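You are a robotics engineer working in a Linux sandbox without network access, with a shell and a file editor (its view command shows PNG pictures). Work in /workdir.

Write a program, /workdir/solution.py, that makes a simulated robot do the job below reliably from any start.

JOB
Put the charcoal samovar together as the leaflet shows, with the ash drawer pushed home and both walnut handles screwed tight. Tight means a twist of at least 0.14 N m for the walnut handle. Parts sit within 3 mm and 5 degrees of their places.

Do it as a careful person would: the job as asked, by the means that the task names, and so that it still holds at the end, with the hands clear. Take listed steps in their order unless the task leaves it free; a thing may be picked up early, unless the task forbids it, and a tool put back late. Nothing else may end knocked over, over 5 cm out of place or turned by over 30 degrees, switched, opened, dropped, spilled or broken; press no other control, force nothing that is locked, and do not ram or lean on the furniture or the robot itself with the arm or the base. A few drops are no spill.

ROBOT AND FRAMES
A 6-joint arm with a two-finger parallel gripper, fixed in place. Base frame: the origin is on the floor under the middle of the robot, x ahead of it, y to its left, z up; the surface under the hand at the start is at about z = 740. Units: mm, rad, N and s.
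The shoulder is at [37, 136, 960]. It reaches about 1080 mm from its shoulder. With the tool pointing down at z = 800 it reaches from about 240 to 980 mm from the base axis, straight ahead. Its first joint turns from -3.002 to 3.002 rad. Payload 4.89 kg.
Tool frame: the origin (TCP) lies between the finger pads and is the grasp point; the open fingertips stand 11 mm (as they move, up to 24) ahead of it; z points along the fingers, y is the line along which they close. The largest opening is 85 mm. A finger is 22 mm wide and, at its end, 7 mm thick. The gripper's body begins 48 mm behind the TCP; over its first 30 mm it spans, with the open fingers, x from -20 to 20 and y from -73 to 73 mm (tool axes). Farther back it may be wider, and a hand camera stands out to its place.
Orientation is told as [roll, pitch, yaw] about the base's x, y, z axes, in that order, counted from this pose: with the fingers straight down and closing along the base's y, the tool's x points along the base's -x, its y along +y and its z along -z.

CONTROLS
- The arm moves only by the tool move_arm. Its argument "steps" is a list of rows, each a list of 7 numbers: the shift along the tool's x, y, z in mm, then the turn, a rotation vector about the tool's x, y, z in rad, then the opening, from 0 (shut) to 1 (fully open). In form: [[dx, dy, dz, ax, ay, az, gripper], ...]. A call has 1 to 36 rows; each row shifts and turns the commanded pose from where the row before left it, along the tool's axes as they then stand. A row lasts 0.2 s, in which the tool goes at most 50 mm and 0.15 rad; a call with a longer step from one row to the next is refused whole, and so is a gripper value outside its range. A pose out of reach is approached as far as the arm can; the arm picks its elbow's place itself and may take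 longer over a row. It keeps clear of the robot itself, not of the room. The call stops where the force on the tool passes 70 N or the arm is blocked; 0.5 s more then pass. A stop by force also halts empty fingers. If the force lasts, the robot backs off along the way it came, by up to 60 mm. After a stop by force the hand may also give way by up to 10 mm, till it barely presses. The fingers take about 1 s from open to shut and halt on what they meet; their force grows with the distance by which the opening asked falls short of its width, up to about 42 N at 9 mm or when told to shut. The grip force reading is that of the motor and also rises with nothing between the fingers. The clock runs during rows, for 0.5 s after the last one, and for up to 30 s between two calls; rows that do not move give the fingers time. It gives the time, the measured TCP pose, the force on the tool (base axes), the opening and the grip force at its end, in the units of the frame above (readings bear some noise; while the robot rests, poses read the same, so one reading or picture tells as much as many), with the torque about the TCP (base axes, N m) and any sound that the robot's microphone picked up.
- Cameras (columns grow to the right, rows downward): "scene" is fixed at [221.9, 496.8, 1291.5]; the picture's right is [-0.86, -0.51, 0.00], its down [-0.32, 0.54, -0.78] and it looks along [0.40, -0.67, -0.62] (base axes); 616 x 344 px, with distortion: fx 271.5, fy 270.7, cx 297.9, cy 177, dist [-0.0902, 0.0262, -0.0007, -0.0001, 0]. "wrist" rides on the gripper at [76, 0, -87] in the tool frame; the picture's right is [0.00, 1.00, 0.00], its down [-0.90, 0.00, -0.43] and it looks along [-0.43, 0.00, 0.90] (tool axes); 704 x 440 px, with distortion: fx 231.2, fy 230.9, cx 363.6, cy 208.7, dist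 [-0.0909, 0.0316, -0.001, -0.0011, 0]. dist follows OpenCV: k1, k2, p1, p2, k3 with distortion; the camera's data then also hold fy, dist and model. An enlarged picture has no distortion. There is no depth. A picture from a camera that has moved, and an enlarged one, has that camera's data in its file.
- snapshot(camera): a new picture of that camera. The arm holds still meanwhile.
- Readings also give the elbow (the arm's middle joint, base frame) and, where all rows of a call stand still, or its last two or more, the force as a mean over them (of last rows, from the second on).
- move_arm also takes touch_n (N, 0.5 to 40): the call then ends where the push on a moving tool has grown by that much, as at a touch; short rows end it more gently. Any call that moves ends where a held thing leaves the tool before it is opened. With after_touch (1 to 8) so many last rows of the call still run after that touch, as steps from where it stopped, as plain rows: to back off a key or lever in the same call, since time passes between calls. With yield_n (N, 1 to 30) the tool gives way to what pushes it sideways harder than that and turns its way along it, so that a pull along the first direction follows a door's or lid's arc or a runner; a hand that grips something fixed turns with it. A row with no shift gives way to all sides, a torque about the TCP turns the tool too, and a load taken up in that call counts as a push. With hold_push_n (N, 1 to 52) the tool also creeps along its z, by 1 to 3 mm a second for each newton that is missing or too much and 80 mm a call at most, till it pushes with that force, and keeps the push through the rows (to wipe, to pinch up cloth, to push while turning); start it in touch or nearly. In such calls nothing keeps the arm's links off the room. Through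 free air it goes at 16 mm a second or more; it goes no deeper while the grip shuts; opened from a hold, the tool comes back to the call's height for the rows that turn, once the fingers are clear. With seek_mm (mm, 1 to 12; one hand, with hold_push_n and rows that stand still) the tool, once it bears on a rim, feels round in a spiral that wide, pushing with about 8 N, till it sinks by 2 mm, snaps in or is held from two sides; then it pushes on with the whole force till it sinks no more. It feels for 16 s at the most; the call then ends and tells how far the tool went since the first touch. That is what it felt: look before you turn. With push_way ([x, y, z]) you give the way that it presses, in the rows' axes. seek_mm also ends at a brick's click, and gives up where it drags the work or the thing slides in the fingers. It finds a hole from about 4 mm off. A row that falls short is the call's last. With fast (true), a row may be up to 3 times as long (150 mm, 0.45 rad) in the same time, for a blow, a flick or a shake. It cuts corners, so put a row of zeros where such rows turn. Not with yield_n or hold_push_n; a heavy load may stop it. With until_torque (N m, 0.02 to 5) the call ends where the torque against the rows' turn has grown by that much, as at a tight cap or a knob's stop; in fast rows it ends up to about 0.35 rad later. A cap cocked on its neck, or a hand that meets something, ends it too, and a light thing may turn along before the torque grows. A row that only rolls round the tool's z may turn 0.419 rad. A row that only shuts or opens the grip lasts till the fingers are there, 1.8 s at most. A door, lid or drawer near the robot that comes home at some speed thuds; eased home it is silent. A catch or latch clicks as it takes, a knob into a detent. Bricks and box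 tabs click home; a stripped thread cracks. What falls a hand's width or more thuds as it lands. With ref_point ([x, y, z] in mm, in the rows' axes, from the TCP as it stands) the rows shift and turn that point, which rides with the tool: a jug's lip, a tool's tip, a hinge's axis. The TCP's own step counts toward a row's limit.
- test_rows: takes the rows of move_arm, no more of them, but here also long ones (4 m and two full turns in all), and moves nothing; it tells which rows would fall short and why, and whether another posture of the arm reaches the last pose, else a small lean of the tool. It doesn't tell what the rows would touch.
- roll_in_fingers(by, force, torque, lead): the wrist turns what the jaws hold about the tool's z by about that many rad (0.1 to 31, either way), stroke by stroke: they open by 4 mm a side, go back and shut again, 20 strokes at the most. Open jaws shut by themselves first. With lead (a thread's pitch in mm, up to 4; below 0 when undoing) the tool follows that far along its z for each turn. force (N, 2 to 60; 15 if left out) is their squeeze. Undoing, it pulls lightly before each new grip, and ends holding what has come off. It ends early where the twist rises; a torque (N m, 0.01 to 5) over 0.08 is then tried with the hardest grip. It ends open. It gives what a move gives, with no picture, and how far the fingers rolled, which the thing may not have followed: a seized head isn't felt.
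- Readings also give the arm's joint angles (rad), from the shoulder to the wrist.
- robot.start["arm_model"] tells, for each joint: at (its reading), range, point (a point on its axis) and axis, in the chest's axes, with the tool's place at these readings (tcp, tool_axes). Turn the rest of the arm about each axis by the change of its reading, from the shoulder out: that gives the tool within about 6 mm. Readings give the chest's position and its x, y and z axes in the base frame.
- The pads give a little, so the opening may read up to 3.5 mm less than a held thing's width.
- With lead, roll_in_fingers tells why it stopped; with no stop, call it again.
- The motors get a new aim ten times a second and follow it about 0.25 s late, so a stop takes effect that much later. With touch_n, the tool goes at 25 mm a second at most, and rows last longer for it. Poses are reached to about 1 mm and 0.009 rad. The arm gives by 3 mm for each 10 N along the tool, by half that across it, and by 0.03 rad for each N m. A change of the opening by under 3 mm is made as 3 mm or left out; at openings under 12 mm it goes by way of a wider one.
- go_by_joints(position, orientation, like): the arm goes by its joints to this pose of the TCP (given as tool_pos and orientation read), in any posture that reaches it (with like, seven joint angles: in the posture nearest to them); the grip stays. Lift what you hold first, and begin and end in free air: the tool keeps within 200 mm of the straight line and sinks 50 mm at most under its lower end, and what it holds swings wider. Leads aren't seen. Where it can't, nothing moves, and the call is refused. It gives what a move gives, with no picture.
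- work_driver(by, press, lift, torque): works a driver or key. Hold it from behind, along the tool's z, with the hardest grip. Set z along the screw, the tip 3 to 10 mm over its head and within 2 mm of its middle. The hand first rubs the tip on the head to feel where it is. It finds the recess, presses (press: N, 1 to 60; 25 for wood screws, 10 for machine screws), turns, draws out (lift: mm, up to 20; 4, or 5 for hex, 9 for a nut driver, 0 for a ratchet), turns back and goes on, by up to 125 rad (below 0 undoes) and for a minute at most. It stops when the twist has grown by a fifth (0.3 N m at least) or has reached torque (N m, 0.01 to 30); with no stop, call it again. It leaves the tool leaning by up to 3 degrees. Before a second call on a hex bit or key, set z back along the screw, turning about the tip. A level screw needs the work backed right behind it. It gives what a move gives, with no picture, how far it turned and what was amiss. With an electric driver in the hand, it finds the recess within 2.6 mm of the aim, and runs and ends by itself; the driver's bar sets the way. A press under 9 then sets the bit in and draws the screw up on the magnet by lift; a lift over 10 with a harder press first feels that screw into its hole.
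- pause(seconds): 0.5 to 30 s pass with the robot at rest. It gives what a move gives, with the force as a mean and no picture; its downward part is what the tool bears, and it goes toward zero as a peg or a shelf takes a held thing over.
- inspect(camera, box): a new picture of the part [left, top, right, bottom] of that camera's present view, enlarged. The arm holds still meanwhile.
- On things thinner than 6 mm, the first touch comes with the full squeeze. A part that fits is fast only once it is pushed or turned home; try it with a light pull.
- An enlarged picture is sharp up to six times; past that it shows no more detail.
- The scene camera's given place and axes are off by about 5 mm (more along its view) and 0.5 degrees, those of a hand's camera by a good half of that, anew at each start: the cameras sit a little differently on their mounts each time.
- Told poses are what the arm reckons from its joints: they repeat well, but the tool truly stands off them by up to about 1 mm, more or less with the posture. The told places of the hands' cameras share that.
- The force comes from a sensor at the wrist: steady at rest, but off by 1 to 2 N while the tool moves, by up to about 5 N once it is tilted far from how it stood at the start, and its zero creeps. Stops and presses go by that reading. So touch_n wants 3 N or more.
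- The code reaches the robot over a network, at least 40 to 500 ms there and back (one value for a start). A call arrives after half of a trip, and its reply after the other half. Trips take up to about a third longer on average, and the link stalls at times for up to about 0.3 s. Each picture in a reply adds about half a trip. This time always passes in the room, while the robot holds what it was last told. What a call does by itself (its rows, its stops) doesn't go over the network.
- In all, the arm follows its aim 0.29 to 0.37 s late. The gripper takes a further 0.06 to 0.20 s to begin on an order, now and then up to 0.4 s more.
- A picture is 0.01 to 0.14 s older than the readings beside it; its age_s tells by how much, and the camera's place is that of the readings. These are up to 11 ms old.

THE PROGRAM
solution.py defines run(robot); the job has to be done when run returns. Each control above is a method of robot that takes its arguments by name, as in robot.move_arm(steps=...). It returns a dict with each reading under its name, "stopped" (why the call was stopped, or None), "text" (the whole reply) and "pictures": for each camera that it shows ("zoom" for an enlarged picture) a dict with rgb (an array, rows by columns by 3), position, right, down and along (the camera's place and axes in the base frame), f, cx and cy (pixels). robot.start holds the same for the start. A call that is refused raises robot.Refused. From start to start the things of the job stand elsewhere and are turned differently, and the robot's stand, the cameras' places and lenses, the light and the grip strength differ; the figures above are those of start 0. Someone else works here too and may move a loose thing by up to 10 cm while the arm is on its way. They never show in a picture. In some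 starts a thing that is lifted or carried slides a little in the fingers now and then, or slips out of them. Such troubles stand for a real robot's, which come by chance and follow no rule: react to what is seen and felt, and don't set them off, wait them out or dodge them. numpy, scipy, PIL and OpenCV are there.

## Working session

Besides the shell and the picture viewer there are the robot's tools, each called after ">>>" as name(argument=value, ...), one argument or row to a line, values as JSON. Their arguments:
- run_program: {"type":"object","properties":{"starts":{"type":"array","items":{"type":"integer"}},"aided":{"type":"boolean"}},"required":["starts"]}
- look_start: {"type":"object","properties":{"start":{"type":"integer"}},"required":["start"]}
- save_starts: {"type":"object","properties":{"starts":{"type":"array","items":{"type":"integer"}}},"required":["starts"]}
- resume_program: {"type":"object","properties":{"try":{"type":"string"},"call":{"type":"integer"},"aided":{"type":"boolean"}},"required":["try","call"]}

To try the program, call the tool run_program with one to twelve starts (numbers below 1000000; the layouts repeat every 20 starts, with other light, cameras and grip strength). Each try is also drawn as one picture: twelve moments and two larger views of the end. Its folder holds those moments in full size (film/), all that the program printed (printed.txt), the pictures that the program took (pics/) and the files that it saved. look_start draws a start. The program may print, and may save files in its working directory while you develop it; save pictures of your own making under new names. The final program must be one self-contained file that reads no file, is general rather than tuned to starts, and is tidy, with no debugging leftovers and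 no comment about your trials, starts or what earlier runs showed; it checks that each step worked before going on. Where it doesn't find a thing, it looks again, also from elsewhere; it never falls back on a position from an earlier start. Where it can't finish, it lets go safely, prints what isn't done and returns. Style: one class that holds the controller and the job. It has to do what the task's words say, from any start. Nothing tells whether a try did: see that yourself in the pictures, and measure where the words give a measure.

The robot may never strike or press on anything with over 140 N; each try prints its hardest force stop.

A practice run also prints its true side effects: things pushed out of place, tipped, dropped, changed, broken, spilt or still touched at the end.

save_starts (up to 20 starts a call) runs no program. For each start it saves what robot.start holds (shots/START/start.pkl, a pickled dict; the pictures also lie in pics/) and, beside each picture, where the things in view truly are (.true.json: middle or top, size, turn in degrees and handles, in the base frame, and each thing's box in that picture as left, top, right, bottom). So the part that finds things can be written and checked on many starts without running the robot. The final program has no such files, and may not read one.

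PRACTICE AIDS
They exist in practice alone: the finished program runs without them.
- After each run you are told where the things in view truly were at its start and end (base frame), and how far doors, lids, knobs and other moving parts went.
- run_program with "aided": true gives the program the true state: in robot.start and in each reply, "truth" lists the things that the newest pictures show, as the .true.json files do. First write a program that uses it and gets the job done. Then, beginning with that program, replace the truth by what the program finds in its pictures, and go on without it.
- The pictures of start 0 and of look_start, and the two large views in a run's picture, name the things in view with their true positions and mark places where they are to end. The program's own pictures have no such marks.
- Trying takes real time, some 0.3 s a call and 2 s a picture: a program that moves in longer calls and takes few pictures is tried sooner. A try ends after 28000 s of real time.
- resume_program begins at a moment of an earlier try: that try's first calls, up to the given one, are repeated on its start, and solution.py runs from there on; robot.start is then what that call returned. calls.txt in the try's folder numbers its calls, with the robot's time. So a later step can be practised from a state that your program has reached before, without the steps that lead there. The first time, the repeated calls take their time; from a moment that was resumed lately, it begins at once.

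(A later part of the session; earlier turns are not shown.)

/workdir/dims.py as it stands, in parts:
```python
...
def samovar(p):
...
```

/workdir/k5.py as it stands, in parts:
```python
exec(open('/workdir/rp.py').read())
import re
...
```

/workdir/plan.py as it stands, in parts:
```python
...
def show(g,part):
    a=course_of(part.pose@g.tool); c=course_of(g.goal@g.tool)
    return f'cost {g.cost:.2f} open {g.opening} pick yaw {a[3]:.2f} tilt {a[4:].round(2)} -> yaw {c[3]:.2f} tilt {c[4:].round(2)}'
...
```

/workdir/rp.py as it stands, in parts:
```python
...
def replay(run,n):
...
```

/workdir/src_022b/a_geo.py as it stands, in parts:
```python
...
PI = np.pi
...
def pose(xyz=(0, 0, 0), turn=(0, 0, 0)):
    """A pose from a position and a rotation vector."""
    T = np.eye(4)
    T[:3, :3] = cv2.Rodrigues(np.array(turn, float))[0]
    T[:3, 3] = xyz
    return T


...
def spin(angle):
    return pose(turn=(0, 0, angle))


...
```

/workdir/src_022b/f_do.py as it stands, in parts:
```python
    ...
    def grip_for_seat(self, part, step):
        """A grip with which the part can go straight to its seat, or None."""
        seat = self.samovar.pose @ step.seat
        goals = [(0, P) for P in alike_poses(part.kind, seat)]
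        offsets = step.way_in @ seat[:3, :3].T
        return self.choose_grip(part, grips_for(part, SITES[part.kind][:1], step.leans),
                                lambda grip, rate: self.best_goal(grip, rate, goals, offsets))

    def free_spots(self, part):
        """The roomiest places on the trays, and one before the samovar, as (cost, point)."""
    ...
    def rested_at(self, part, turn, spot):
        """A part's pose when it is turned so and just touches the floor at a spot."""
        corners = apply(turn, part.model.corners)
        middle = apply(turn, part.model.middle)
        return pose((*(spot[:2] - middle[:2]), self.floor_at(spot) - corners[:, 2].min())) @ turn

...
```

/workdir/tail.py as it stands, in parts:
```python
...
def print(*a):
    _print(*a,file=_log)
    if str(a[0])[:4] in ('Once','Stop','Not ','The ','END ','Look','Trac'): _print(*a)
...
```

```bash
cd /workdir && sed -n 168,300p runs/023_start12/log.txt | cut -c1-240; cat rp.py; cat mont.py
```

```text
   #113 t426 move_arm n8 {'touch_n': 6} [486.7, -488.9, 797.7] [0.007, -0.153, -0.025] F[0.3, 0.7, 0.8] gap 54.0   
   #114 t428 move_arm n2  [486.7, -488.9, 798.0] [0.007, -0.153, -0.025] F[0.5, 0.8, 1.3] gap 32.0   
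Once DROP at row 26 of 30
   #115 t435 move_arm n28  [596.0, -118.9, 942.4] [0.005, -0.154, -0.002] F[0.2, 0.8, 0.2] gap 45.7   
Once more: the tap key slipped.
   #116 t438 move_arm n10  [537.9, -119.6, 1031.6] [0.002, -0.302, 0.002] F[1.0, 1.3, 0.5] gap 85.3   
   #117 picture 32 f=386
      cpu 0.3 | amovar:l s0.74 e0.77 c0.68 d[0.7, 1.3, 2.2] t0/0 | tray:l s0.46 e0.87 c0.81 d[-0.4, 1.1, 0.6] t0/0 | tray:l s0.42 e0.76 c0.57 d[0.2, 0.1, -4.3] t0/0 | drawer:s s0.32 e0.56 c0.72 d[0.1, -0.4, 0.8] t1/0 | p bowl:s s0.93 e0.72 
   #118 t442 move_arm n14  [555.7, -161.4, 1031.9] [0.001, -0.298, 0.801] F[-0.4, 0.6, 0.2] gap 85.3   
   #119 picture 33 f=387
PICK tap key [611.4, -299.1, 775.4] tilt 2.21 cost 2.45 open 32 [ 1.77 -0.19  0.08] -> [-0.    0.   -0.27]
      cpu 161.7 | amovar:l s0.78 e0.74 c0.76 d[0.7, 1.3, 2.2] t0/0 | tray:l s0.83 e0.89 c0.71 d[-0.4, 1.1, 0.6] t0/0 | tray:l s0.18 e0.88 c0.70 d[0.2, 0.1, -4.3] t0/0 | drawer:s s0.39 e0.66 c0.78 d[0.1, -0.4, 0.8] t1/0 | p bowl:s s0.95 e0.7
   #120 t478 move_arm n16  [614.1, -270.0, 926.9] [0.119, 0.17, 1.787] F[0.4, 1.1, 0.6] gap 32.4   
   #121 t483 move_arm n19 {'touch_n': 8} [612.8, -271.8, 839.0] [0.12, 0.169, 1.779] F[0.2, 1.2, 0.9] gap 32.4   
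   #122 picture 34 f=755
      cpu 0.4 | tray:l s0.19 e0.69 c0.82 d[0.2, 0.1, -4.3] t0/0 | ap key:l s1.00 e0.80 c0.96 d[0.3, 1.2, 0.9] t126/125 |  crown:l s0.55 e0.80 c0.81 d[-0.7, 0.3, 0.3] t0/0
   #123 t486 move_arm n4  [613.4, -272.5, 824.9] [0.126, 0.157, 1.789] F[0.5, 0.5, 1.6] gap 32.4   
   #124 t489 move_arm n9 {'touch_n': 6} [609.9, -278.7, 790.1] [0.129, 0.166, 1.78] F[0.1, 0.5, 1.3] gap 32.4   
   #125 t491 move_arm n2  [610.0, -278.6, 790.2] [0.138, 0.164, 1.782] F[0.2, 0.9, 1.2] gap 0.0   
   #126 t493 move_arm n2  [610.0, -278.6, 790.2] [0.138, 0.164, 1.782] F[0.3, 0.5, 1.2] gap 32.0   
   #127 t495 move_arm n8  [614.8, -270.0, 838.5] [0.138, 0.164, 1.782] F[0.0, 1.0, 0.2] gap 32.0   
Once more: the fingers missed the tap key.
   #128 t501 move_arm n23  [544.3, -277.8, 1010.5] [0.003, -0.302, 0.003] F[0.5, 0.8, 0.2] gap 85.3   
   #129 picture 35 f=386
      cpu 0.3 | amovar:l s0.62 e0.74 c0.80 d[0.7, 1.3, 2.2] t0/0 | holder:l s1.00 e0.78 c0.57  | tray:l s0.47 e0.89 c0.59 d[0.2, 0.1, -4.3] t0/0 | drawer:s s0.52 e0.62 c0.81 d[0.1, -0.4, 0.8] t1/0 | p bowl:s s0.98 e0.63 c0.91 d[2.3, 0.5, 0.
   #130 t506 move_arm n14  [563.6, -319.9, 1010.7] [0.0, -0.303, 0.798] F[0.2, 1.3, 0.3] gap 85.3   
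   #131 picture 36 f=385
PICK tap key [611.4, -305.7, 755.9] tilt 1.67 cost 4.28 open 45 [ 1.75 -0.4  -0.1 ] -> [ 0.    0.   -1.26]
      cpu 19.8 | amovar:l s0.45 e0.71 c0.91 d[0.7, 1.3, 2.2] t0/0 | tray:l s0.53 e0.90 c0.72 d[-5.4, 577.1, -4.4] t0/0 | tray:l s0.58 e0.92 c0.73 d[0.2, 0.1, -4.3] t0/0 | drawer:s s0.55 e0.62 c0.88 d[0.1, -0.4, 0.8] t1/0 | p bowl:s s0.95 e0
   #132 t531 move_arm n16  [596.1, -232.0, 927.1] [-0.023, 0.417, 1.749] F[0.5, 0.4, 1.1] gap 45.4   
   #133 t537 move_arm n24 {'touch_n': 8} [596.1, -231.8, 813.6] [-0.024, 0.408, 1.738] F[0.2, 0.8, 0.9] gap 45.4   
   #134 picture 37 f=659
      cpu 0.4 | tray:l s0.19 e0.78 c0.87 d[0.2, 0.1, -4.3] t0/0 | ap key:l s1.00 e0.79 c0.95 d[-0.4, 0.9, -3.6] t94/93 |  crown:l s0.37 e0.83 c0.62 d[-0.2, 0.4, 0.3] t0/0
   #135 t540 move_arm n4  [595.6, -240.4, 801.6] [-0.017, 0.398, 1.759] F[0.2, 1.0, 1.3] gap 45.4   
   #136 t542 move_arm n8 {'touch_n': 6} [599.9, -253.0, 769.9] [-0.019, 0.389, 1.757] F[0.3, 2.0, 1.5] gap 45.4   
   #137 t544 move_arm n2  [599.7, -252.9, 770.0] [-0.019, 0.389, 1.757] F[0.9, 1.2, 1.1] gap 32.0   
   #138 t550 move_arm n27  [579.3, -119.4, 943.4] [-0.005, -1.26, 0.01] F[1.5, 0.6, -0.1] gap 32.0   
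   #139 t553 move_arm n9 {'touch_n': 8} [579.2, -118.2, 903.8] [0.021, -1.26, -0.016] F[1.1, 0.2, 0.4] gap 32.0   
   #140 picture 38 f=349
      in hand shift [-0.5, 0.5, 0.5] turn [-0.002 -0.024  0.007]
      samovar True [-1.9, -0.7, -0.3] -0.003
      cpu 0.3 | amovar:l s0.61 e0.76 c0.66 d[-1.1, 0.7, 1.9] t0/0 | drawer:s s0.47 e0.65 c0.86 d[-1.9, -1.1, 0.5] t1/0 | p bowl:s s0.14 e0.63 c0.94 d[0.4, 0.2, -0.2] t0/0 | ap key:h s1.00 e0.75 c0.86 d[4.6, 0.6, 1.8] t2/2
   #141 t556 move_arm n2 {'touch_n': 8} [578.0, -120.0, 900.9] [-0.033, -1.231, 0.035] F[1.5, 0.8, 0.2] gap 32.0   
   #142 picture 39 f=354
      in hand shift [-0.5, 0.3, 0.6] turn [-0.002 -0.013  0.004]
      samovar True [-0.0, 0.1, 0.1] -0.001
      cpu 0.3 | amovar:l s0.64 e0.73 c0.65 d[-1.2, 0.8, 2.0] t0/0 | drawer:s s0.48 e0.65 c0.81 d[-1.9, -1.0, 0.5] t1/0 | p bowl:s s0.26 e0.69 c0.92 d[0.4, 0.4, -0.1] t0/0 | ap key:h s0.99 e0.73 c0.91 d[5.4, 0.6, 1.7] t1/2
   #143 t558 move_arm n2 {'touch_n': 8} [576.9, -119.8, 900.9] [-0.03, -1.222, 0.024] F[1.1, 0.6, 0.1] gap 32.0   
   #144 t560 move_arm n14 {'touch_n': 5} [576.9, -119.7, 892.6] [-0.031, -1.222, 0.024] F[0.5, 0.5, 1.0] gap 32.0  stopped in row 5: the force on the tool changed by as much as was aske 
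   #145 t561 move_arm n2  [576.9, -119.7, 892.6] [-0.031, -1.222, 0.024] F[1.1, 0.3, 0.5] gap 32.0   
   #146 t563 move_arm n11 {'touch_n': 10} [577.3, -119.4, 892.4] [-0.045, -1.225, 0.04] F[0.9, 0.6, 1.3] gap 32.0  stopped in row 3: the force on the tool changed by as much as was aske 
   #147 t564 move_arm n2  [577.3, -119.4, 892.4] [-0.047, -1.225, 0.04] F[1.0, 0.5, 0.7] gap 32.0   
   #148 t566 move_arm n11 {'touch_n': 10} [576.8, -119.2, 892.4] [-0.054, -1.225, 0.049] F[1.7, 0.7, 0.9] gap 32.0  stopped in row 3: the force on the tool changed by as much as was aske 
   #149 t567 move_arm n2  [576.8, -119.2, 892.5] [-0.026, -1.218, 0.023] F[1.5, 0.5, 1.2] gap 32.0   
   #150 t568 move_arm n11 {'touch_n': 10} [576.9, -119.5, 892.4] [-0.042, -1.225, 0.039] F[1.0, 0.9, 0.7] gap 32.0  stopped in row 3: the force on the tool changed by as much as was aske 
   #151 t570 move_arm n2  [576.9, -119.4, 892.5] [-0.04, -1.218, 0.028] F[1.3, 0.5, 0.6] gap 32.0   
   #152 t571 move_arm n11 {'touch_n': 10} [576.5, -119.2, 892.4] [-0.052, -1.225, 0.04] F[1.0, 0.4, 1.1] gap 32.0  stopped in row 3: the force on the tool changed by as much as was aske 
   #153 t573 move_arm n2  [577.6, -119.2, 892.7] [-0.024, -1.216, 0.015] F[0.8, 0.3, 0.9] gap 32.0   
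   #154 t590 move_arm n4 {'hold_push_n': 10, 'seek_mm': 4, 'push_way': [0.937950873247899, 0.008271496107382583, 0.3466694992722163]} [577.5, -118.5, 891.3] [-0.035, -1.227, 0.04] F[-0.8, 2.8, 8.8] gap 32.0   
   #155 t592 move_arm n11 {'touch_n': 5} [577.9, -118.7, 891.4] [-0.033, -1.222, 0.04] F[1.4, 0.7, 1.0] gap 32.0  stopped in row 3: the force on the tool changed by as much as was aske 
      push_home False off seat [0.7, 1.1, 21.4]
   #156 t593 move_arm n3 {'touch_n': 20} [578.1, -119.7, 900.6] [-0.031, -1.22, 0.028] F[0.6, -0.3, -0.5] gap 32.0   
   #157 t596 move_arm n10  [576.7, -119.7, 957.0] [-0.031, -1.22, 0.03] F[1.4, 0.3, -0.7] gap 32.0   
   #158 t600 move_arm n12 {'touch_n': 8} [577.1, -119.9, 904.1] [-0.03, -1.22, 0.028] F[0.9, 0.5, 0.4] gap 32.0   
   #159 picture 40 f=348
      in hand shift [-1.6, -0.2, -0.2] turn [ 0.002  0.023 -0.005]
      samovar True [-0.4, -0.2, -0.0] -0.0015
      cpu 0.2 | amovar:l s0.61 e0.73 c0.69 d[-1.5, 0.7, 2.0] t0/0 | drawer:s s0.48 e0.66 c0.79 d[-2.3, -1.1, 0.5] t1/0 | p bowl:s s0.23 e0.64 c0.84 d[0.0, 0.4, -0.2] t0/0 | ap key:h s0.99 e0.73 c0.86 d[6.5, 0.4, 1.2] t1/4
   #160 t602 move_arm n3 {'touch_n': 8} [576.1, -118.8, 898.9] [-0.038, -1.242, 0.03] F[0.9, 0.1, 0.2] gap 32.0   
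   #161 picture 41 f=369
      in hand shift [-0.0, 0.1, 0.3] turn [ 0.004 -0.005 -0.01 ]
      samovar True [0.2, 0.4, -0.1] 0.0016
      cpu 0.2 | amovar:l s0.65 e0.74 c0.63 d[-1.3, 0.9, 1.9] t0/0 | drawer:s s0.47 e0.65 c0.85 d[-2.1, -0.8, 0.4] t1/0 | p bowl:s s0.21 e0.65 c0.93 d[0.2, 0.5, -0.2] t0/0 | ap key:h s0.99 e0.75 c0.80 d[6.4, 0.4, 1.4] t1/3
   #162 t604 move_arm n2 {'touch_n': 8} [576.0, -119.8, 898.8] [0.017, -1.236, -0.013] F[0.4, 0.5, -0.1] gap 32.0   
   #163 t606 move_arm n14 {'touch_n': 5} [575.7, -119.5, 891.3] [0.017, -1.236, -0.013] F[1.7, 0.3, 0.9] gap 32.0  stopped in row 5: the force on the tool changed by as much as was aske 
   #164 t608 move_arm n2  [576.5, -120.7, 891.2] [0.017, -1.236, -0.015] F[1.1, 0.5, -0.2] gap 32.0   
   #165 t609 move_arm n11 {'touch_n': 10} [576.1, -120.3, 891.2] [0.017, -1.237, -0.016] F[0.9, 0.7, 1.2] gap 32.0  stopped in row 3: the force on the tool changed by as much as was aske 
   #166 t611 move_arm n2  [577.3, -120.3, 891.3] [0.016, -1.236, -0.014] F[1.1, 1.0, 0.0] gap 32.0   
   #167 t612 move_arm n11 {'touch_n': 10} [576.8, -119.9, 891.2] [0.017, -1.236, -0.016] F[0.7, 0.8, 0.2] gap 32.0  stopped in row 3: the force on the tool changed by as much as was aske 
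   #168 t614 move_arm n2  [576.8, -119.9, 891.2] [0.017, -1.236, -0.016] F[0.7, 0.7, 0.3] gap 32.0   
   #169 t615 move_arm n11 {'touch_n': 10} [576.4, -119.9, 890.9] [0.005, -1.243, -0.002] F[0.5, 0.5, 0.0] gap 32.0  stopped in row 3: the force on the tool changed by as much as was aske 
   #170 t616 move_arm n2  [577.7, -119.8, 891.0] [0.005, -1.243, -0.004] F[0.9, 0.4, -0.8] gap 32.0   
   #171 t618 move_arm n11 {'touch_n': 10} [577.3, -119.6, 891.0] [0.007, -1.243, -0.003] F[1.1, 1.1, 1.4] gap 32.0  stopped in row 3: the force on the tool changed by as much as was aske 
   #172 t619 move_arm n2  [577.3, -119.6, 891.0] [0.007, -1.243, -0.003] F[1.3, 0.8, 0.6] gap 32.0   
   #173 t632 move_arm n4 {'hold_push_n': 10, 'seek_mm': 4, 'push_way': [0.9470884753100745, -0.0022392557554526816, 0.32096480440774167]} [571.6, -121.7, 877.1] [-0.033, -1.229, 0.026] F[1.2, -0.1, 1.8] gap 32.0  stopped in row 4: it sank a
   #174 t633 move_arm n7 {'touch_n': 5} [571.2, -121.6, 877.0] [-0.035, -1.229, 0.028] F[0.5, -0.1, 2.3] gap 32.0  stopped in row 3: the force on the tool changed by as much as was aske 
      push_home False off seat [-5.3, -2.8, 8.7]
   #175 t636 move_arm n6 {'touch_n': 20} [576.8, -120.3, 898.9] [0.026, -1.238, -0.03] F[0.5, 0.3, -1.1] gap 32.0   
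   #176 t639 move_arm n10  [576.5, -119.3, 955.6] [0.0, -1.236, 0.003] F[1.0, 0.5, -0.2] gap 32.0   
   #177 t642 move_arm n12 {'touch_n': 8} [576.2, -119.2, 901.9] [0.028, -1.236, -0.023] F[1.2, 0.2, -0.4] gap 32.0   
   #178 picture 42 f=353
      in hand shift [-2.0, -0.3, -0.2] turn [ 0.     0.058 -0.003]
      samovar True [0.0, -0.1, 0.3] -0.0002
      cpu 0.2 | amovar:l s0.64 e0.75 c0.66 d[-1.2, 0.9, 2.1] t0/0 | drawer:s s0.47 e0.67 c0.85 d[-2.1, -0.8, 0.7] t1/0 | p bowl:s s0.26 e0.65 c0.91 d[0.3, 0.5, 0.1] t0/0 | ap key:h s0.99 e0.71 c0.84 d[7.8, 0.5, 2.2] t3/10
   #179 t644 move_arm n3 {'touch_n': 8} [574.6, -120.0, 895.9] [0.012, -1.299, -0.016] F[0.8, 0.4, -0.2] gap 32.0   
   #180 picture 43 f=396
      in hand shift [0.2, 0.1, -0.2] turn [-0.     0.033 -0.001]
      samovar True [0.1, -0.2, -0.1] 0.0007
      cpu 0.2 | amovar:l s0.62 e0.73 c0.63 d[-1.1, 0.7, 2.0] t0/0 | drawer:s s0.40 e0.63 c0.88 d[-1.9, -1.1, 0.6] t1/0 | ap key:h s0.99 e0.72 c0.81 d[7.4, 0.5, 2.4] t2/6
   #181 t647 move_arm n2 {'touch_n': 8} [573.7, -119.7, 894.7] [0.044, -1.326, -0.046] F[1.0, 0.2, -0.1] gap 32.0   
   #182 t649 move_arm n14 {'touch_n': 5} [573.5, -119.7, 889.0] [0.042, -1.327, -0.044] F[1.4, 0.0, 0.5] gap 32.0  stopped in row 5: the force on the tool changed by as much as was aske 
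   #183 t650 move_arm n2  [574.5, -119.6, 888.9] [0.044, -1.326, -0.045] F[1.3, 0.5, -0.3] gap 32.0   
   #184 t651 move_arm n12 {'touch_n': 10} [574.1, -119.4, 888.9] [0.044, -1.326, -0.045] F[1.2, 0.4, 1.0] gap 32.0  stopped in row 3: the force on the tool changed by as much as was aske 
   #185 t653 move_arm n2  [574.1, -119.4, 888.9] [0.044, -1.326, -0.045] F[1.1, 0.6, 1.2] gap 32.0   
   #186 t654 move_arm n12 {'touch_n': 10} [574.5, -119.2, 888.9] [0.03, -1.328, -0.03] F[0.0, -0.1, 1.3] gap 32.0  stopped in row 3: the force on the tool changed by as much as was aske 
   #187 t656 move_arm n2  [573.5, -119.2, 889.0] [0.028, -1.33, -0.03] F[0.9, 0.1, 0.7] gap 32.0   
   #188 t657 move_arm n12 {'touch_n': 10} [573.2, -119.1, 888.9] [0.03, -1.33, -0.031] F[1.5, 0.3, 0.9] gap 32.0  stopped in row 3: the force on the tool changed by as much as was aske 
   #189 t658 move_arm n2  [574.1, -119.4, 888.7] [0.028, -1.328, -0.029] F[1.0, 0.0, 0.1] gap 32.0   
   #190 t660 move_arm n12 {'touch_n': 10} [573.7, -119.2, 888.7] [0.028, -1.33, -0.03] F[1.1, -0.1, 0.5] gap 32.0  stopped in row 3: the force on the tool changed by as much as was aske 
   #191 t662 move_arm n2  [573.7, -119.9, 888.6] [0.028, -1.328, -0.03] F[0.3, 0.3, -0.3] gap 32.0   
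   #192 t679 move_arm n4 {'hold_push_n': 10, 'seek_mm': 4, 'push_way': [0.9710523353778743, -0.006423201805604661, 0.2387804523736004]} [573.1, -119.3, 887.7] [0.021, -1.328, -0.025] F[0.2, -1.5, 8.1] gap 32.0   
   #193 t680 move_arm n11 {'touch_n': 5} [572.8, -119.2, 887.7] [0.018, -1.334, -0.023] F[1.3, 0.1, 2.0] gap 32.0  stopped in row 2: the force on the tool changed by as much as was aske 
      push_home False off seat [-0.9, 0.5, 23.3]
Once more: the tap key does not go in.
   #194 t682 move_arm n4 {'touch_n': 15} [576.5, -119.9, 898.8] [0.037, -1.229, -0.029] F[1.2, 0.6, -0.4] gap 32.0   
No way back: a place is out of reach.
While letting go: there is no room for the arm.
   #195 t687 move_arm n18  [535.8, -118.3, 1127.8] [-0.005, -0.305, -0.002] F[0.5, 0.6, 0.4] gap 32.0   
   #196 picture 44 f=386
      cpu 0.3 | amovar:l s0.69 e0.76 c0.68 d[-1.1, 0.7, 2.0] t0/0 | tray:l s0.51 e0.89 c0.70  | tray:l s0.50 e0.87 c0.62  | drawer:s s0.27 e0.59 c0.56 d[-1.9, -1.1, 0.6] t1/0 | p bowl:s s0.93 e0.75 c1.00 d[0.4, 0.2, -0.0] t0/0 | ap key:h s0
   #197 t692 move_arm n14  [556.0, -162.5, 1127.6] [0.002, -0.302, 0.798] F[-0.3, 1.0, 0.6] gap 32.0   
   #198 picture 45 f=385
      cpu 0.3 | amovar:l s0.84 e0.77 c0.72 d[-1.1, 0.7, 2.0] t0/0 | tray:l s0.94 e0.90 c0.72  | tray:l s0.20 e0.89 c0.69  | drawer:s s0.27 e0.56 c0.68 d[-1.9, -1.1, 0.6] t1/0 | p bowl:s s0.93 e0.77 c0.94 d[0.4, 0.2, -0.0] t0/0 | ap key:h s0
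   #199 t697 move_arm n20  [554.4, -75.9, 1126.9] [-0.003, -0.297, -0.796] F[0.7, 0.6, 0.9] gap 32.0   
   #200 picture 46 f=387
      cpu 0.4 | amovar:l s0.87 e0.77 c0.75 d[-1.1, 0.7, 2.0] t0/0 | holder:l s1.00 e0.77 c0.60  | tray:l s0.19 e0.91 c0.74  | tray:l s0.96 e0.90 c0.46  | drawer:s s0.24 e0.63 c0.37 d[-1.9, -1.1, 0.6] t1/0 | p bowl:s s0.92 e0.79 c0.99 d[0.4,
   #201 t702 move_arm n14  [639.1, -119.3, 1131.7] [-0.004, 0.097, -0.004] F[-0.4, 0.6, 0.3] gap 32.0   
   #202 picture 47 f=387
      cpu 0.4 | amovar:l s0.64 e0.77 c0.69 d[-1.1, 0.7, 2.0] t0/0 | holder:l s0.50 e0.87 c0.75  | tray:l s0.74 e0.91 c0.71  | tray:l s0.84 e0.90 c0.75  | drawer:s s0.23 e0.61 c0.47 d[-1.9, -1.1, 0.6] t1/0 | p bowl:s s0.85 e0.76 c0.99 d[0.4,
   #203 t708 move_arm n17  [476.3, -170.8, 1102.6] [0.0, -0.597, 0.403] F[0.4, 0.8, 0.4] gap 32.0   
   #204 t709 move_arm n2 {'touch_n': 8} [475.2, -170.3, 1098.6] [0.0, -0.597, 0.403] F[0.5, 0.7, 0.7] gap 32.0   
   #205 picture 48 f=387
      cpu 0.3 | amovar:l s0.74 e0.75 c0.71 d[-1.1, 0.7, 2.0] t0/0 | tray:l s0.64 e0.88 c0.70 d[-5.4, 577.1, -4.4] t0/0 | tray:l s0.22 e0.90 c0.71 d[0.2, 0.1, -4.3] t0/0 | drawer:s s0.48 e0.59 c0.73 d[-1.9, -1.1, 0.6] t1/0 | p bowl:s s0.97 e
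exec(open('/workdir/plan.py').read().split("if __name__")[0])
def replay(run,n):
    d=pickle.load(open(f'/workdir/runs/{run}/v{n:03d}.pkl','rb'))
    st=pickle.load(open(f"/workdir/shots/{int(run.split('start')[1])%20}/start.pkl",'rb'))
    b=SamovarBuilder(SimpleNamespace(start=st,Refused=KeyError)); b.table=d['table']
    for k,state,P in d['things']:
        t=next(t for t in [b.samovar,b.holder,*b.trays,*b.parts] if t.kind==k and t.pose is None); t.pose=P; t.state=state
        if state=='held': b.held=t; b.in_hand=inv(d['tool'])@P; b.grip=SimpleNamespace(**d['grip'])
    T=d['tool']; b.reading=dict(st,tool_pos=T[:3,3],orientation=Rotation.from_matrix((T@inv(pointing(0)))[:3,:3]).as_euler('xyz'),finger_gap=d['gap']); b.aim=T
    im=d['image'].astype(np.float32)
    hand=SimpleNamespace(kind='hand',state='',model=hand_of(int(round(d['gap']))).in_view,pose=T)
    v=SimpleNamespace(image=im,camera=d['camera'],focal=d['focal'],centre=d['centre'],size=np.array(im.shape[1::-1]),edges=edge_maps(vivid(im)),colours=material_maps(im),screens=[hand]+[t for t in b.solids() if t.state!='missing' and t.kind!='tray'])
    return b,v,d
import sys
from PIL import Image
# mont.py out cols [r] files
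out=sys.argv[1]; cols=int(sys.argv[2]); fs=sys.argv[3:]
rot=False; sc=1
while fs[0] in('r',) or fs[0].startswith('x='):
    if fs[0]=='r': rot=True
    else: sc=float(fs[0][2:])
    fs=fs[1:]
ims=[Image.open(f).convert('RGB') for f in fs]
if rot: ims=[i.rotate(180) for i in ims]
if sc!=1: ims=[i.resize((int(i.width*sc),int(i.height*sc)),Image.LANCZOS) for i in ims]
w=max(i.width for i in ims);h=max(i.height for i in ims)
rows=(len(ims)+cols-1)//cols
M=Image.new('RGB',(w*cols,h*rows))
for k,i in enumerate(ims): M.paste(i,((k%cols)*w,(k//cols)*h))
M.save(out)
```

```bash
cd /workdir && cat plan.py | head -40; sed -n 222,250p runs/023_start1/log.txt | cut -c1-330; python mont.py m.png 2 runs/023_start12/o037.jpg runs/023_start12/o038.jpg runs/023_start18/o058.jpg runs/023_start18/o059.jpg
```

```text
exec(open('/workdir/dev.py').read())
import time
def layout(s):
    T={}
    for c in ['scene','wrist']:
        for t in json.load(open(f'/workdir/shots/{s}/pics/000_{c}.true.json'))['things']: T[(t['name'],tuple(t['centre']))]=t
    for r in RUNS:
        if int(r.split('start')[1])%20==s: return scene_of(r)
    out=[true_pose(t) for t in T.values() if t['name'] in KIND]
    if s==3 and not any(k=='samovar' for k,_ in out): out.append(('samovar',pose((793,-120,740))))
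    return out
def builder(s):
    st=pickle.load(open(f'/workdir/shots/{s}/start.pkl','rb'))
    b=SamovarBuilder(SimpleNamespace(start=st,Refused=KeyError))
    L=layout(s)
    for k,P in L:
        t=next(t for t in [b.samovar,*b.trays,*b.parts] if t.kind==k and t.pose is None)
        t.pose=tidied(k,P); t.state='loose'
        if k=='tap key': b.holder.pose=P; b.holder.state='loose'
    if b.trays[1].pose is None:
        pipe=next(p for p in b.parts if p.kind=='fire pipe'); d=next(p for p in b.parts if p.kind=='ash drawer')
        R=d.pose@spin(-PI/2); R[:3,3]=pipe.pose[:3,3]; b.trays[1].pose=R@pose((-80,80,-4)); b.trays[1].state='loose'
    return b
def show(g,part):
    a=course_of(part.pose@g.tool); c=course_of(g.goal@g.tool)
    return f'cost {g.cost:.2f} open {g.opening} pick yaw {a[3]:.2f} tilt {a[4:].round(2)} -> yaw {c[3]:.2f} tilt {c[4:].round(2)}'
if __name__=='__main__':
  for s in map(int,sys.argv[1:]):
    b=builder(s); print('== layout',s,[p.kind for p in b.parts if p.pose is None])
    if b.samovar.pose is None: continue
    for step in b.steps:
        ps=sorted([p for p in b.parts if p.kind==step.kind and p.state=='loose'],key=lambda p:tilt_of(p.pose))
        if not ps: print('  no',step.kind); continue
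        part=ps[0]
        for it in range(4):
            t=time.time(); g=b.grip_for_seat(part,step)
            if g:
                print(f'  {step.kind:14s} {time.time()-t:.1f}s',show(g,part)); part.pose=g.goal; part.state='seated'; break
            t1=time.time()
            try: g=b.grip_for_turning(part,step)
   #149 t565 move_arm n14  [371.1, -202.4, 933.6] [-0.006, -0.297, 0.801] F[0.2, 1.3, 0.2] gap 85.2   
   #150 picture 42 f=483
PICK tap key [362.0, -186.9, 758.5] tilt 1.78 cost 0.48 open 32 [0.01 0.1  0.05] -> [0.   0.   0.04]
      cpu 300.0 | holder:l s0.32 e0.57 c0.59  | tray:l s0.52 e0.89 c0.81 d[0.1, -0.4, -4.3] t0/0 | ap key:l s1.00 e0.74 c0.84 d[0.0, -0.1, 0.8] t102/101 | handle:l s1.00 e0.79 c0.82 d[-0.2, -0.5, 0.3] t0/0 | handle:l s1.00 e0.82 c0.70 d[-0.7, -0.3, 0.9] t91/90 |  crown:l s0.88 e0.81 c0.70 d[-0.3, -0.4, 0.3] t0/0
   #151 t599 move_arm n14  [369.1, -194.0, 926.3] [0.099, 0.054, 0.014] F[0.1, 0.9, -0.2] gap 32.4   
   #152 t604 move_arm n21 {'touch_n': 8} [368.1, -193.1, 825.7] [0.106, 0.061, 0.014] F[0.4, 0.9, -0.1] gap 32.4   
   #153 picture 43 f=799
      cpu 0.4 | tray:l s0.25 e0.75 c0.81 d[0.1, -0.4, -4.3] t0/0 | ap key:l s1.00 e0.81 c0.91 d[0.7, 0.1, 0.8] t102/101 | handle:l s0.21 e0.74 c0.93 d[-0.2, -0.5, 0.3] t0/0 | handle:l s0.31 e0.53 c0.67 d[-0.7, -0.3, 0.9] t91/90
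   #154 t606 move_arm n4  [368.0, -193.3, 811.4] [0.131, 0.049, 0.007] F[0.3, 0.9, 0.0] gap 32.4   
   #155 t608 move_arm n8 {'touch_n': 6} [366.6, -189.1, 776.9] [0.124, 0.056, 0.007] F[0.5, 1.0, -0.1] gap 32.4   
   #156 t610 move_arm n2  [366.6, -189.1, 777.0] [0.124, 0.056, 0.007] F[0.1, 0.7, 0.2] gap 10.0   
   #157 t613 move_arm n10  [366.0, -186.1, 829.3] [-0.003, 0.051, 0.0] F[-0.2, 1.2, -0.7] gap 10.0   
   #158 t615 move_arm n8 {'touch_n': 8} [366.1, -185.7, 799.0] [-0.002, 0.039, 0.0] F[0.1, 0.9, -0.4] gap 10.0   
   #159 picture 44 f=1117
      in hand shift [-0.7, -0.3, 0.5] turn [ 0.001 -0.013 -0.001]
      cpu 0.2 | ap key:h s0.62 e0.69 c0.75 d[1.3, 0.0, -0.5] t100/100 | handle:l s0.13 e0.50 c0.82 d[-0.2, -0.5, 0.3] t0/0
   #160 t616 move_arm n2  [364.9, -186.4, 799.5] [-0.002, 0.054, -0.009] F[-0.2, 0.8, -0.7] gap 10.0   
   #161 t619 move_arm n10 {'touch_n': 4} [365.2, -185.6, 776.4] [-0.002, 0.056, 0.0] F[0.1, 1.1, -0.2] gap 10.0  stopped in row 10: the force on the tool changed by as much as was ask 
   #162 t621 move_arm n2  [365.3, -185.6, 776.5] [-0.002, 0.056, 0.0] F[0.1, 0.8, -0.4] gap 31.6   
   #163 t623 move_arm n9  [368.0, -185.3, 826.4] [-0.002, 0.056, 0.0] F[-0.1, 0.5, -0.7] gap 31.6   
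   #164 t626 move_arm n12  [365.1, -185.8, 932.5] [-0.003, -0.298, 0.004] F[0.0, 0.5, 0.1] gap 85.2   
   #165 picture 45 f=483
      cpu 0.5 | holder:l s1.00 e0.82 c0.56  | tray:l s0.66 e0.82 c0.73 d[0.1, -0.4, -4.3] t0/0 | p bowl:s s0.21 e0.87 c0.87 d[1.0, 0.0, -0.2] t0/0 | ap key:l s1.00 e0.77 c0.85 d[0.3, 0.1, 0.8] t101/101 | handle:l s1.00 e0.79 c0.83 d[-0.1, -0.4, 0.3] t0/0 | handle:l s1.00 e0.80 c0.68 d[-0.7, 0.1, 1.0] t91/90 | e pipe:l s0.11 e0.8
   #166 t630 move_arm n14  [370.8, -203.3, 933.4] [0.002, -0.307, 0.794] F[0.1, 0.7, 0.0] gap 85.2   
   #167 picture 46 f=480
PICK tap key [361.2, -187.5, 758.2] tilt 1.77 cost 1.09 open 32 [0.02 0.12 0.51] -> [0.   0.   0.52]
      cpu 444.9 | holder:l s0.32 e0.62 c0.64  | tray:l s0.52 e0.90 c0.80 d[0.1, -0.4, -4.3] t0/0 | ap key:l s1.00 e0.75 c0.86 d[0.3, -0.1, 0.7] t101/101 | handle:l s1.00 e0.80 c0.80 d[0.0, -0.5, 0.3] t0/0 | handle:l s1.00 e0.82 c0.70 d[-0.5, -0.2, 1.0] t91/90 |  crown:l s0.85 e0.81 c0.70 d[-0.1, -0.4, 0.3] t0/0
   #168 t665 move_arm n16  [398.4, -195.0, 926.9] [0.136, 0.506, 0.063] F[0.9, 0.8, 0.3] gap 32.4   
   #169 t670 move_arm n23 {'touch_n': 8} [397.3, -195.0, 818.4] [0.145, 0.513, 0.058] F[0.5, 1.4, 0.0] gap 32.4   
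```

View /workdir/m.png

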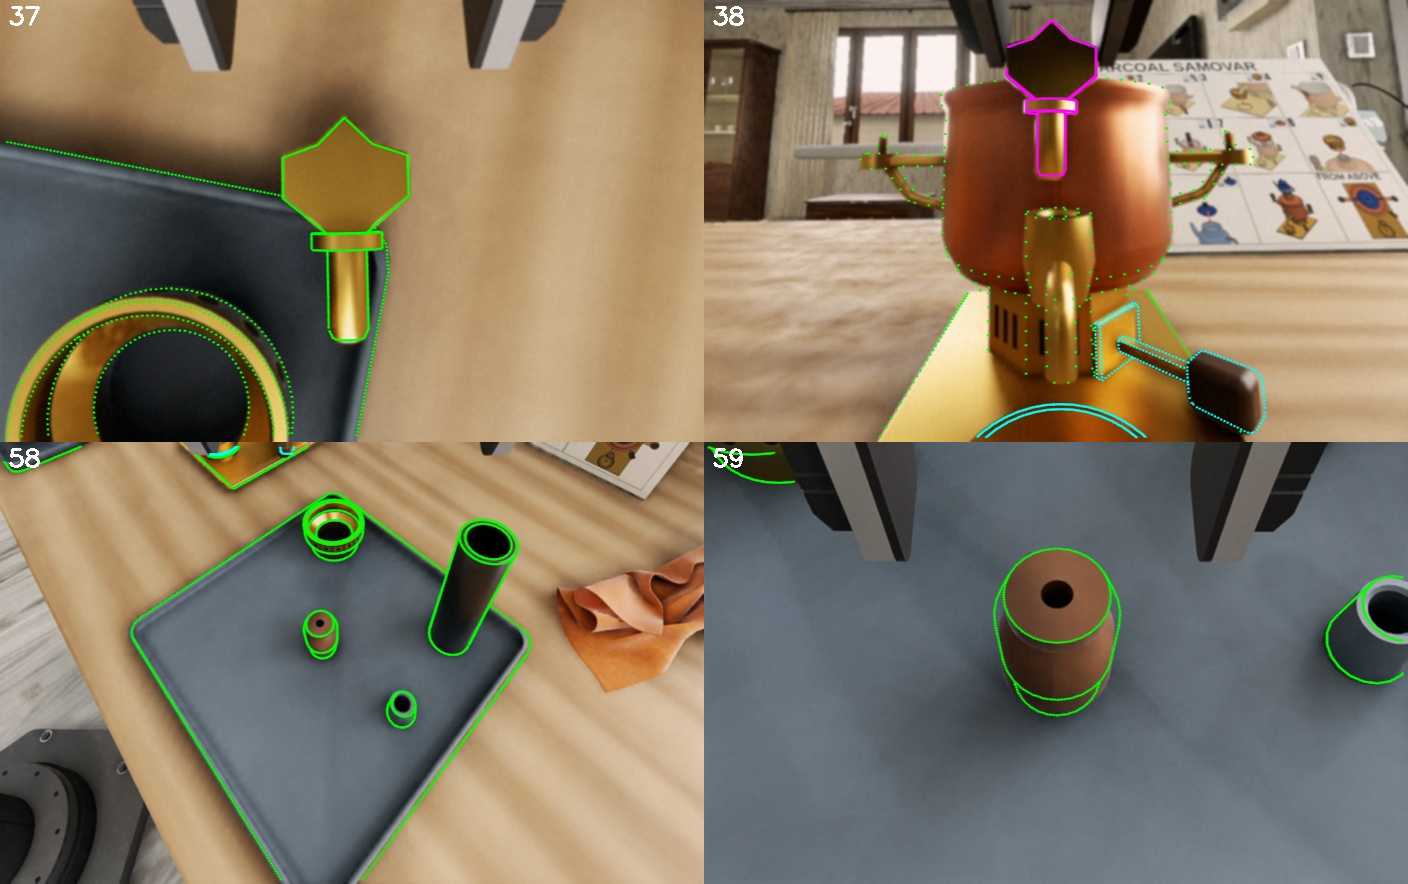

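```bash
cd /workdir && cat dev.py | head -20; cat > k7.py <<'E'
exec(open('/workdir/rp.py').read())
run,n=sys.argv[1],int(sys.argv[2])
b,v,d=replay(run,n)
part=next(p for p in b.parts if p.kind=='tap key'); step=next(s for s in b.steps if s.kind=='tap key')
print(part.pose.round(2)); print(b.samovar.pose[:3,3])
R=part.pose.copy(); R[:3,3]=0; h=np.arctan2(-R[1,2],-R[0,2]); R=spin(-h)@R
for c,spot in b.free_spots(part):
    print('spot',round(c,2),spot.round())
    for k in range(8):
        part.pose=b.rested_at(part,spin(k*PI/4)@R,spot); t=time.time(); g=b.grip_for_seat(part,step)
        print('   stem heading',k*45,f'{time.time()-t:.1f}s',g and show(g,part),flush=True)
E
timeout 280 python k7.py 023_start1 42 > o1.txt 2>&1 & timeout 280 python k7.py 023_start17 39 > o2.txt 2>&1; wait; cat o1.txt o2.txt; grep -n "picture" runs/023_start17/log.txt | awk -F: '$1>170 && $1<225'
```

```text
import os
os.environ['OMP_NUM_THREADS']=os.environ['OPENBLAS_NUM_THREADS']='1'
import pickle,json,glob,sys,os
sys.path.insert(0,'/workdir')
from PIL import Image
exec(''.join(open(f).read() for f in sorted(glob.glob('/workdir/src/*.py'))))
def cam_of(p):
    C=np.eye(4); u,_,vt=np.linalg.svd(np.c_[p['right'],p['down'],p['along']]); C[:3,:3]=u@vt; C[:3,3]=p['position']; return C
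def tool_of(pos,o):
    T=np.eye(4); T[:3,:3]=Rotation.from_euler('xyz',o).as_matrix(); T=T@pointing(0); T[:3,3]=pos; return T
def Th(kind,P): return SimpleNamespace(kind=kind,model=model_of(kind),pose=P)
def draw(view,items,im=None,count=900):
    im=np.ascontiguousarray(view.image.clip(0,255).astype(np.uint8)) if im is None else im
    for k,t in enumerate(items):
        _,uv,_,_=outline(view,t.model,inv(view.camera)@t.pose,screen_triangles(view,t),count)
        for u in uv: cv2.circle(im,(int(u[0]*16),int(u[1]*16)),12,[(0,255,0),(255,0,255),(0,255,255),(255,255,0)][k%4],-1,cv2.LINE_AA,4)
    return im
def sheet(ims,cols,out='/workdir/m.png',sc=1,rot=True):
    ims=[i[::-1,::-1] if rot else i for i in ims]
    h=max(i.shape[0] for i in ims); w=max(i.shape[1] for i in ims)
[[ 2.2000e-01  1.0000e-02  9.8000e-01  3.6199e+02]
 [-5.0000e-02 -1.0000e+00  2.0000e-02 -1.8640e+02]
 [ 9.8000e-01 -5.0000e-02 -2.2000e-01  7.5891e+02]
 [ 0.0000e+00  0.0000e+00  0.0000e+00  1.0000e+00]]
[644.46667245  30.71955908 740.12661346]
spot 0.31 [ 389. -186.  753.]
   stem heading 0 0.2s None
   stem heading 45 2.0s None
   stem heading 90 2.0s None
   stem heading 135 0.1s None
   stem heading 180 1.1s None
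   stem heading 225 0.1s None
   stem heading 270 1.9s None
   stem heading 315 0.2s None
spot 0.45 [ 390. -320.  745.]
   stem heading 0 1.9s None
   stem heading 45 1.9s None
   stem heading 90 1.8s None
   stem heading 135 2.1s None
   stem heading 180 0.1s None
   stem heading 225 2.1s None
   stem heading 270 2.0s None
   stem heading 315 1.1s None
spot 0.48 [ 495. -260.  745.]
   stem heading 0 2.2s None
   stem heading 45 1.9s None
   stem heading 90 0.2s None
   stem heading 135 0.1s None
   stem heading 180 0.2s None
   stem heading 225 1.2s None
   stem heading 270 1.2s None
   stem heading 315 0.7s None
spot 1.5 [394.  31. 740.]
   stem heading 0 0.2s None
   stem heading 45 0.1s None
   stem heading 90 1.8s None
   stem heading 135 1.5s None
   stem heading 180 0.7s None
   stem heading 225 2.0s None
   stem heading 270 1.9s None
   stem heading 315 1.0s None
[[ 2.0000e-01  0.0000e+00  9.8000e-01  6.8118e+02]
 [ 0.0000e+00 -1.0000e+00  0.0000e+00 -3.3398e+02]
 [ 9.8000e-01  0.0000e+00 -2.0000e-01  7.7965e+02]
 [ 0.0000e+00  0.0000e+00  0.0000e+00  1.0000e+00]]
[ 843.54381182 -119.57552159  740.46597577]
spot 0.38 [ 708. -334.  774.]
   stem heading 0 2.1s cost 4.17 open 54 pick yaw 3.14 tilt [ 0.   -0.51] -> yaw -0.00 tilt [-0.   -1.25]
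   stem heading 45 0.2s None
   stem heading 90 0.3s None
   stem heading 135 0.3s None
   stem heading 180 1.0s cost 3.33 open 45 pick yaw -0.00 tilt [-0.    0.51] -> yaw -0.00 tilt [-0.   -1.25]
   stem heading 225 0.4s cost 3.46 open 54 pick yaw 0.79 tilt [-0.36  0.36] -> yaw -0.00 tilt [-0.   -1.25]
   stem heading 270 0.2s cost 3.58 open 54 pick yaw 1.57 tilt [-0.83 -0.  ] -> yaw -0.00 tilt [-0.   -0.94]
   stem heading 315 0.2s None
spot 0.38 [ 590. -365.  744.]
   stem heading 0 1.4s cost 4.05 open 54 pick yaw 3.14 tilt [ 0.   -0.83] -> yaw -0.00 tilt [-0.   -0.94]
   stem heading 45 0.1s cost 3.81 open 54 pick yaw -2.36 tilt [ 0.59 -0.58] -> yaw -0.00 tilt [-0.   -0.94]
   stem heading 90 0.2s None
   stem heading 135 0.4s cost 3.46 open 54 pick yaw -0.79 tilt [0.36 0.36] -> yaw -0.00 tilt [-0.   -1.25]
   stem heading 180 0.7s cost 3.58 open 54 pick yaw -0.00 tilt [-0.    0.51] -> yaw -0.00 tilt [-0.   -1.25]
   stem heading 225 0.6s cost 3.46 open 54 pick yaw 0.79 tilt [-0.36  0.36] -> yaw -0.00 tilt [-0.   -1.25]
   stem heading 270 0.1s None
   stem heading 315 2.2s cost 3.82 open 54 pick yaw -0.79 tilt [-0.58 -0.59] -> yaw 3.14 tilt [-0.   -0.94]
spot 0.45 [ 590. -440.  744.]
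   stem heading 0 1.2s cost 4.05 open 54 pick yaw 3.14 tilt [ 0.   -0.83] -> yaw -0.00 tilt [-0.   -0.94]
   stem heading 45 0.1s cost 3.81 open 54 pick yaw -2.36 tilt [ 0.59 -0.58] -> yaw -0.00 tilt [-0.   -0.94]
   stem heading 90 0.1s cost 3.58 open 54 pick yaw -1.57 tilt [0.83 0.  ] -> yaw -0.00 tilt [-0.   -0.94]
   stem heading 135 0.4s cost 3.46 open 54 pick yaw -0.79 tilt [0.36 0.36] -> yaw -0.00 tilt [-0.   -1.25]
   stem heading 180 0.8s cost 3.58 open 54 pick yaw -0.00 tilt [-0.    0.51] -> yaw -0.00 tilt [-0.   -1.25]
   stem heading 225 0.7s cost 3.46 open 54 pick yaw 0.79 tilt [-0.36  0.36] -> yaw -0.00 tilt [-0.   -1.25]
   stem heading 270 0.1s None
   stem heading 315 2.2s cost 3.82 open 54 pick yaw -0.79 tilt [-0.58 -0.59] -> yaw 3.14 tilt [-0.   -0.94]
spot 1.5 [ 594. -120.  740.]
   stem heading 0 1.2s cost 4.05 open 54 pick yaw 3.14 tilt [ 0.   -0.83] -> yaw -0.00 tilt [-0.   -0.94]
   stem heading 45 0.1s cost 3.81 open 54 pick yaw -2.36 tilt [ 0.59 -0.58] -> yaw -0.00 tilt [-0.   -0.94]
   stem heading 90 0.1s cost 3.58 open 54 pick yaw -1.57 tilt [0.83 0.  ] -> yaw -0.00 tilt [-0.   -0.94]
   stem heading 135 0.1s cost 3.34 open 54 pick yaw -0.79 tilt [0.58 0.59] -> yaw -0.00 tilt [-0.   -0.94]
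   stem heading 180 0.8s cost 3.23 open 54 pick yaw -0.00 tilt [-0.    0.51] -> yaw -0.00 tilt [-0.   -1.25]
   stem heading 225 0.1s cost 3.34 open 54 pick yaw 0.78 tilt [-0.59  0.58] -> yaw -0.00 tilt [-0.   -0.94]
   stem heading 270 0.1s cost 3.58 open 54 pick yaw 1.57 tilt [-0.83 -0.  ] -> yaw -0.00 tilt [-0.   -0.94]
   stem heading 315 0.1s cost 3.81 open 54 pick yaw 2.36 tilt [-0.58 -0.59] -> yaw -0.00 tilt [-0.   -0.94]
173:   #115 picture 33 f=386
178:   #118 picture 34 f=816
185:   #124 picture 35 f=1123
193:   #130 picture 36 f=480
196:   #132 picture 37 f=486
201:   #135 picture 38 f=804
208:   #141 picture 39 f=1117
216:   #147 picture 40 f=483
219:   #149 picture 41 f=484
224:   #152 picture 42 f=674
```

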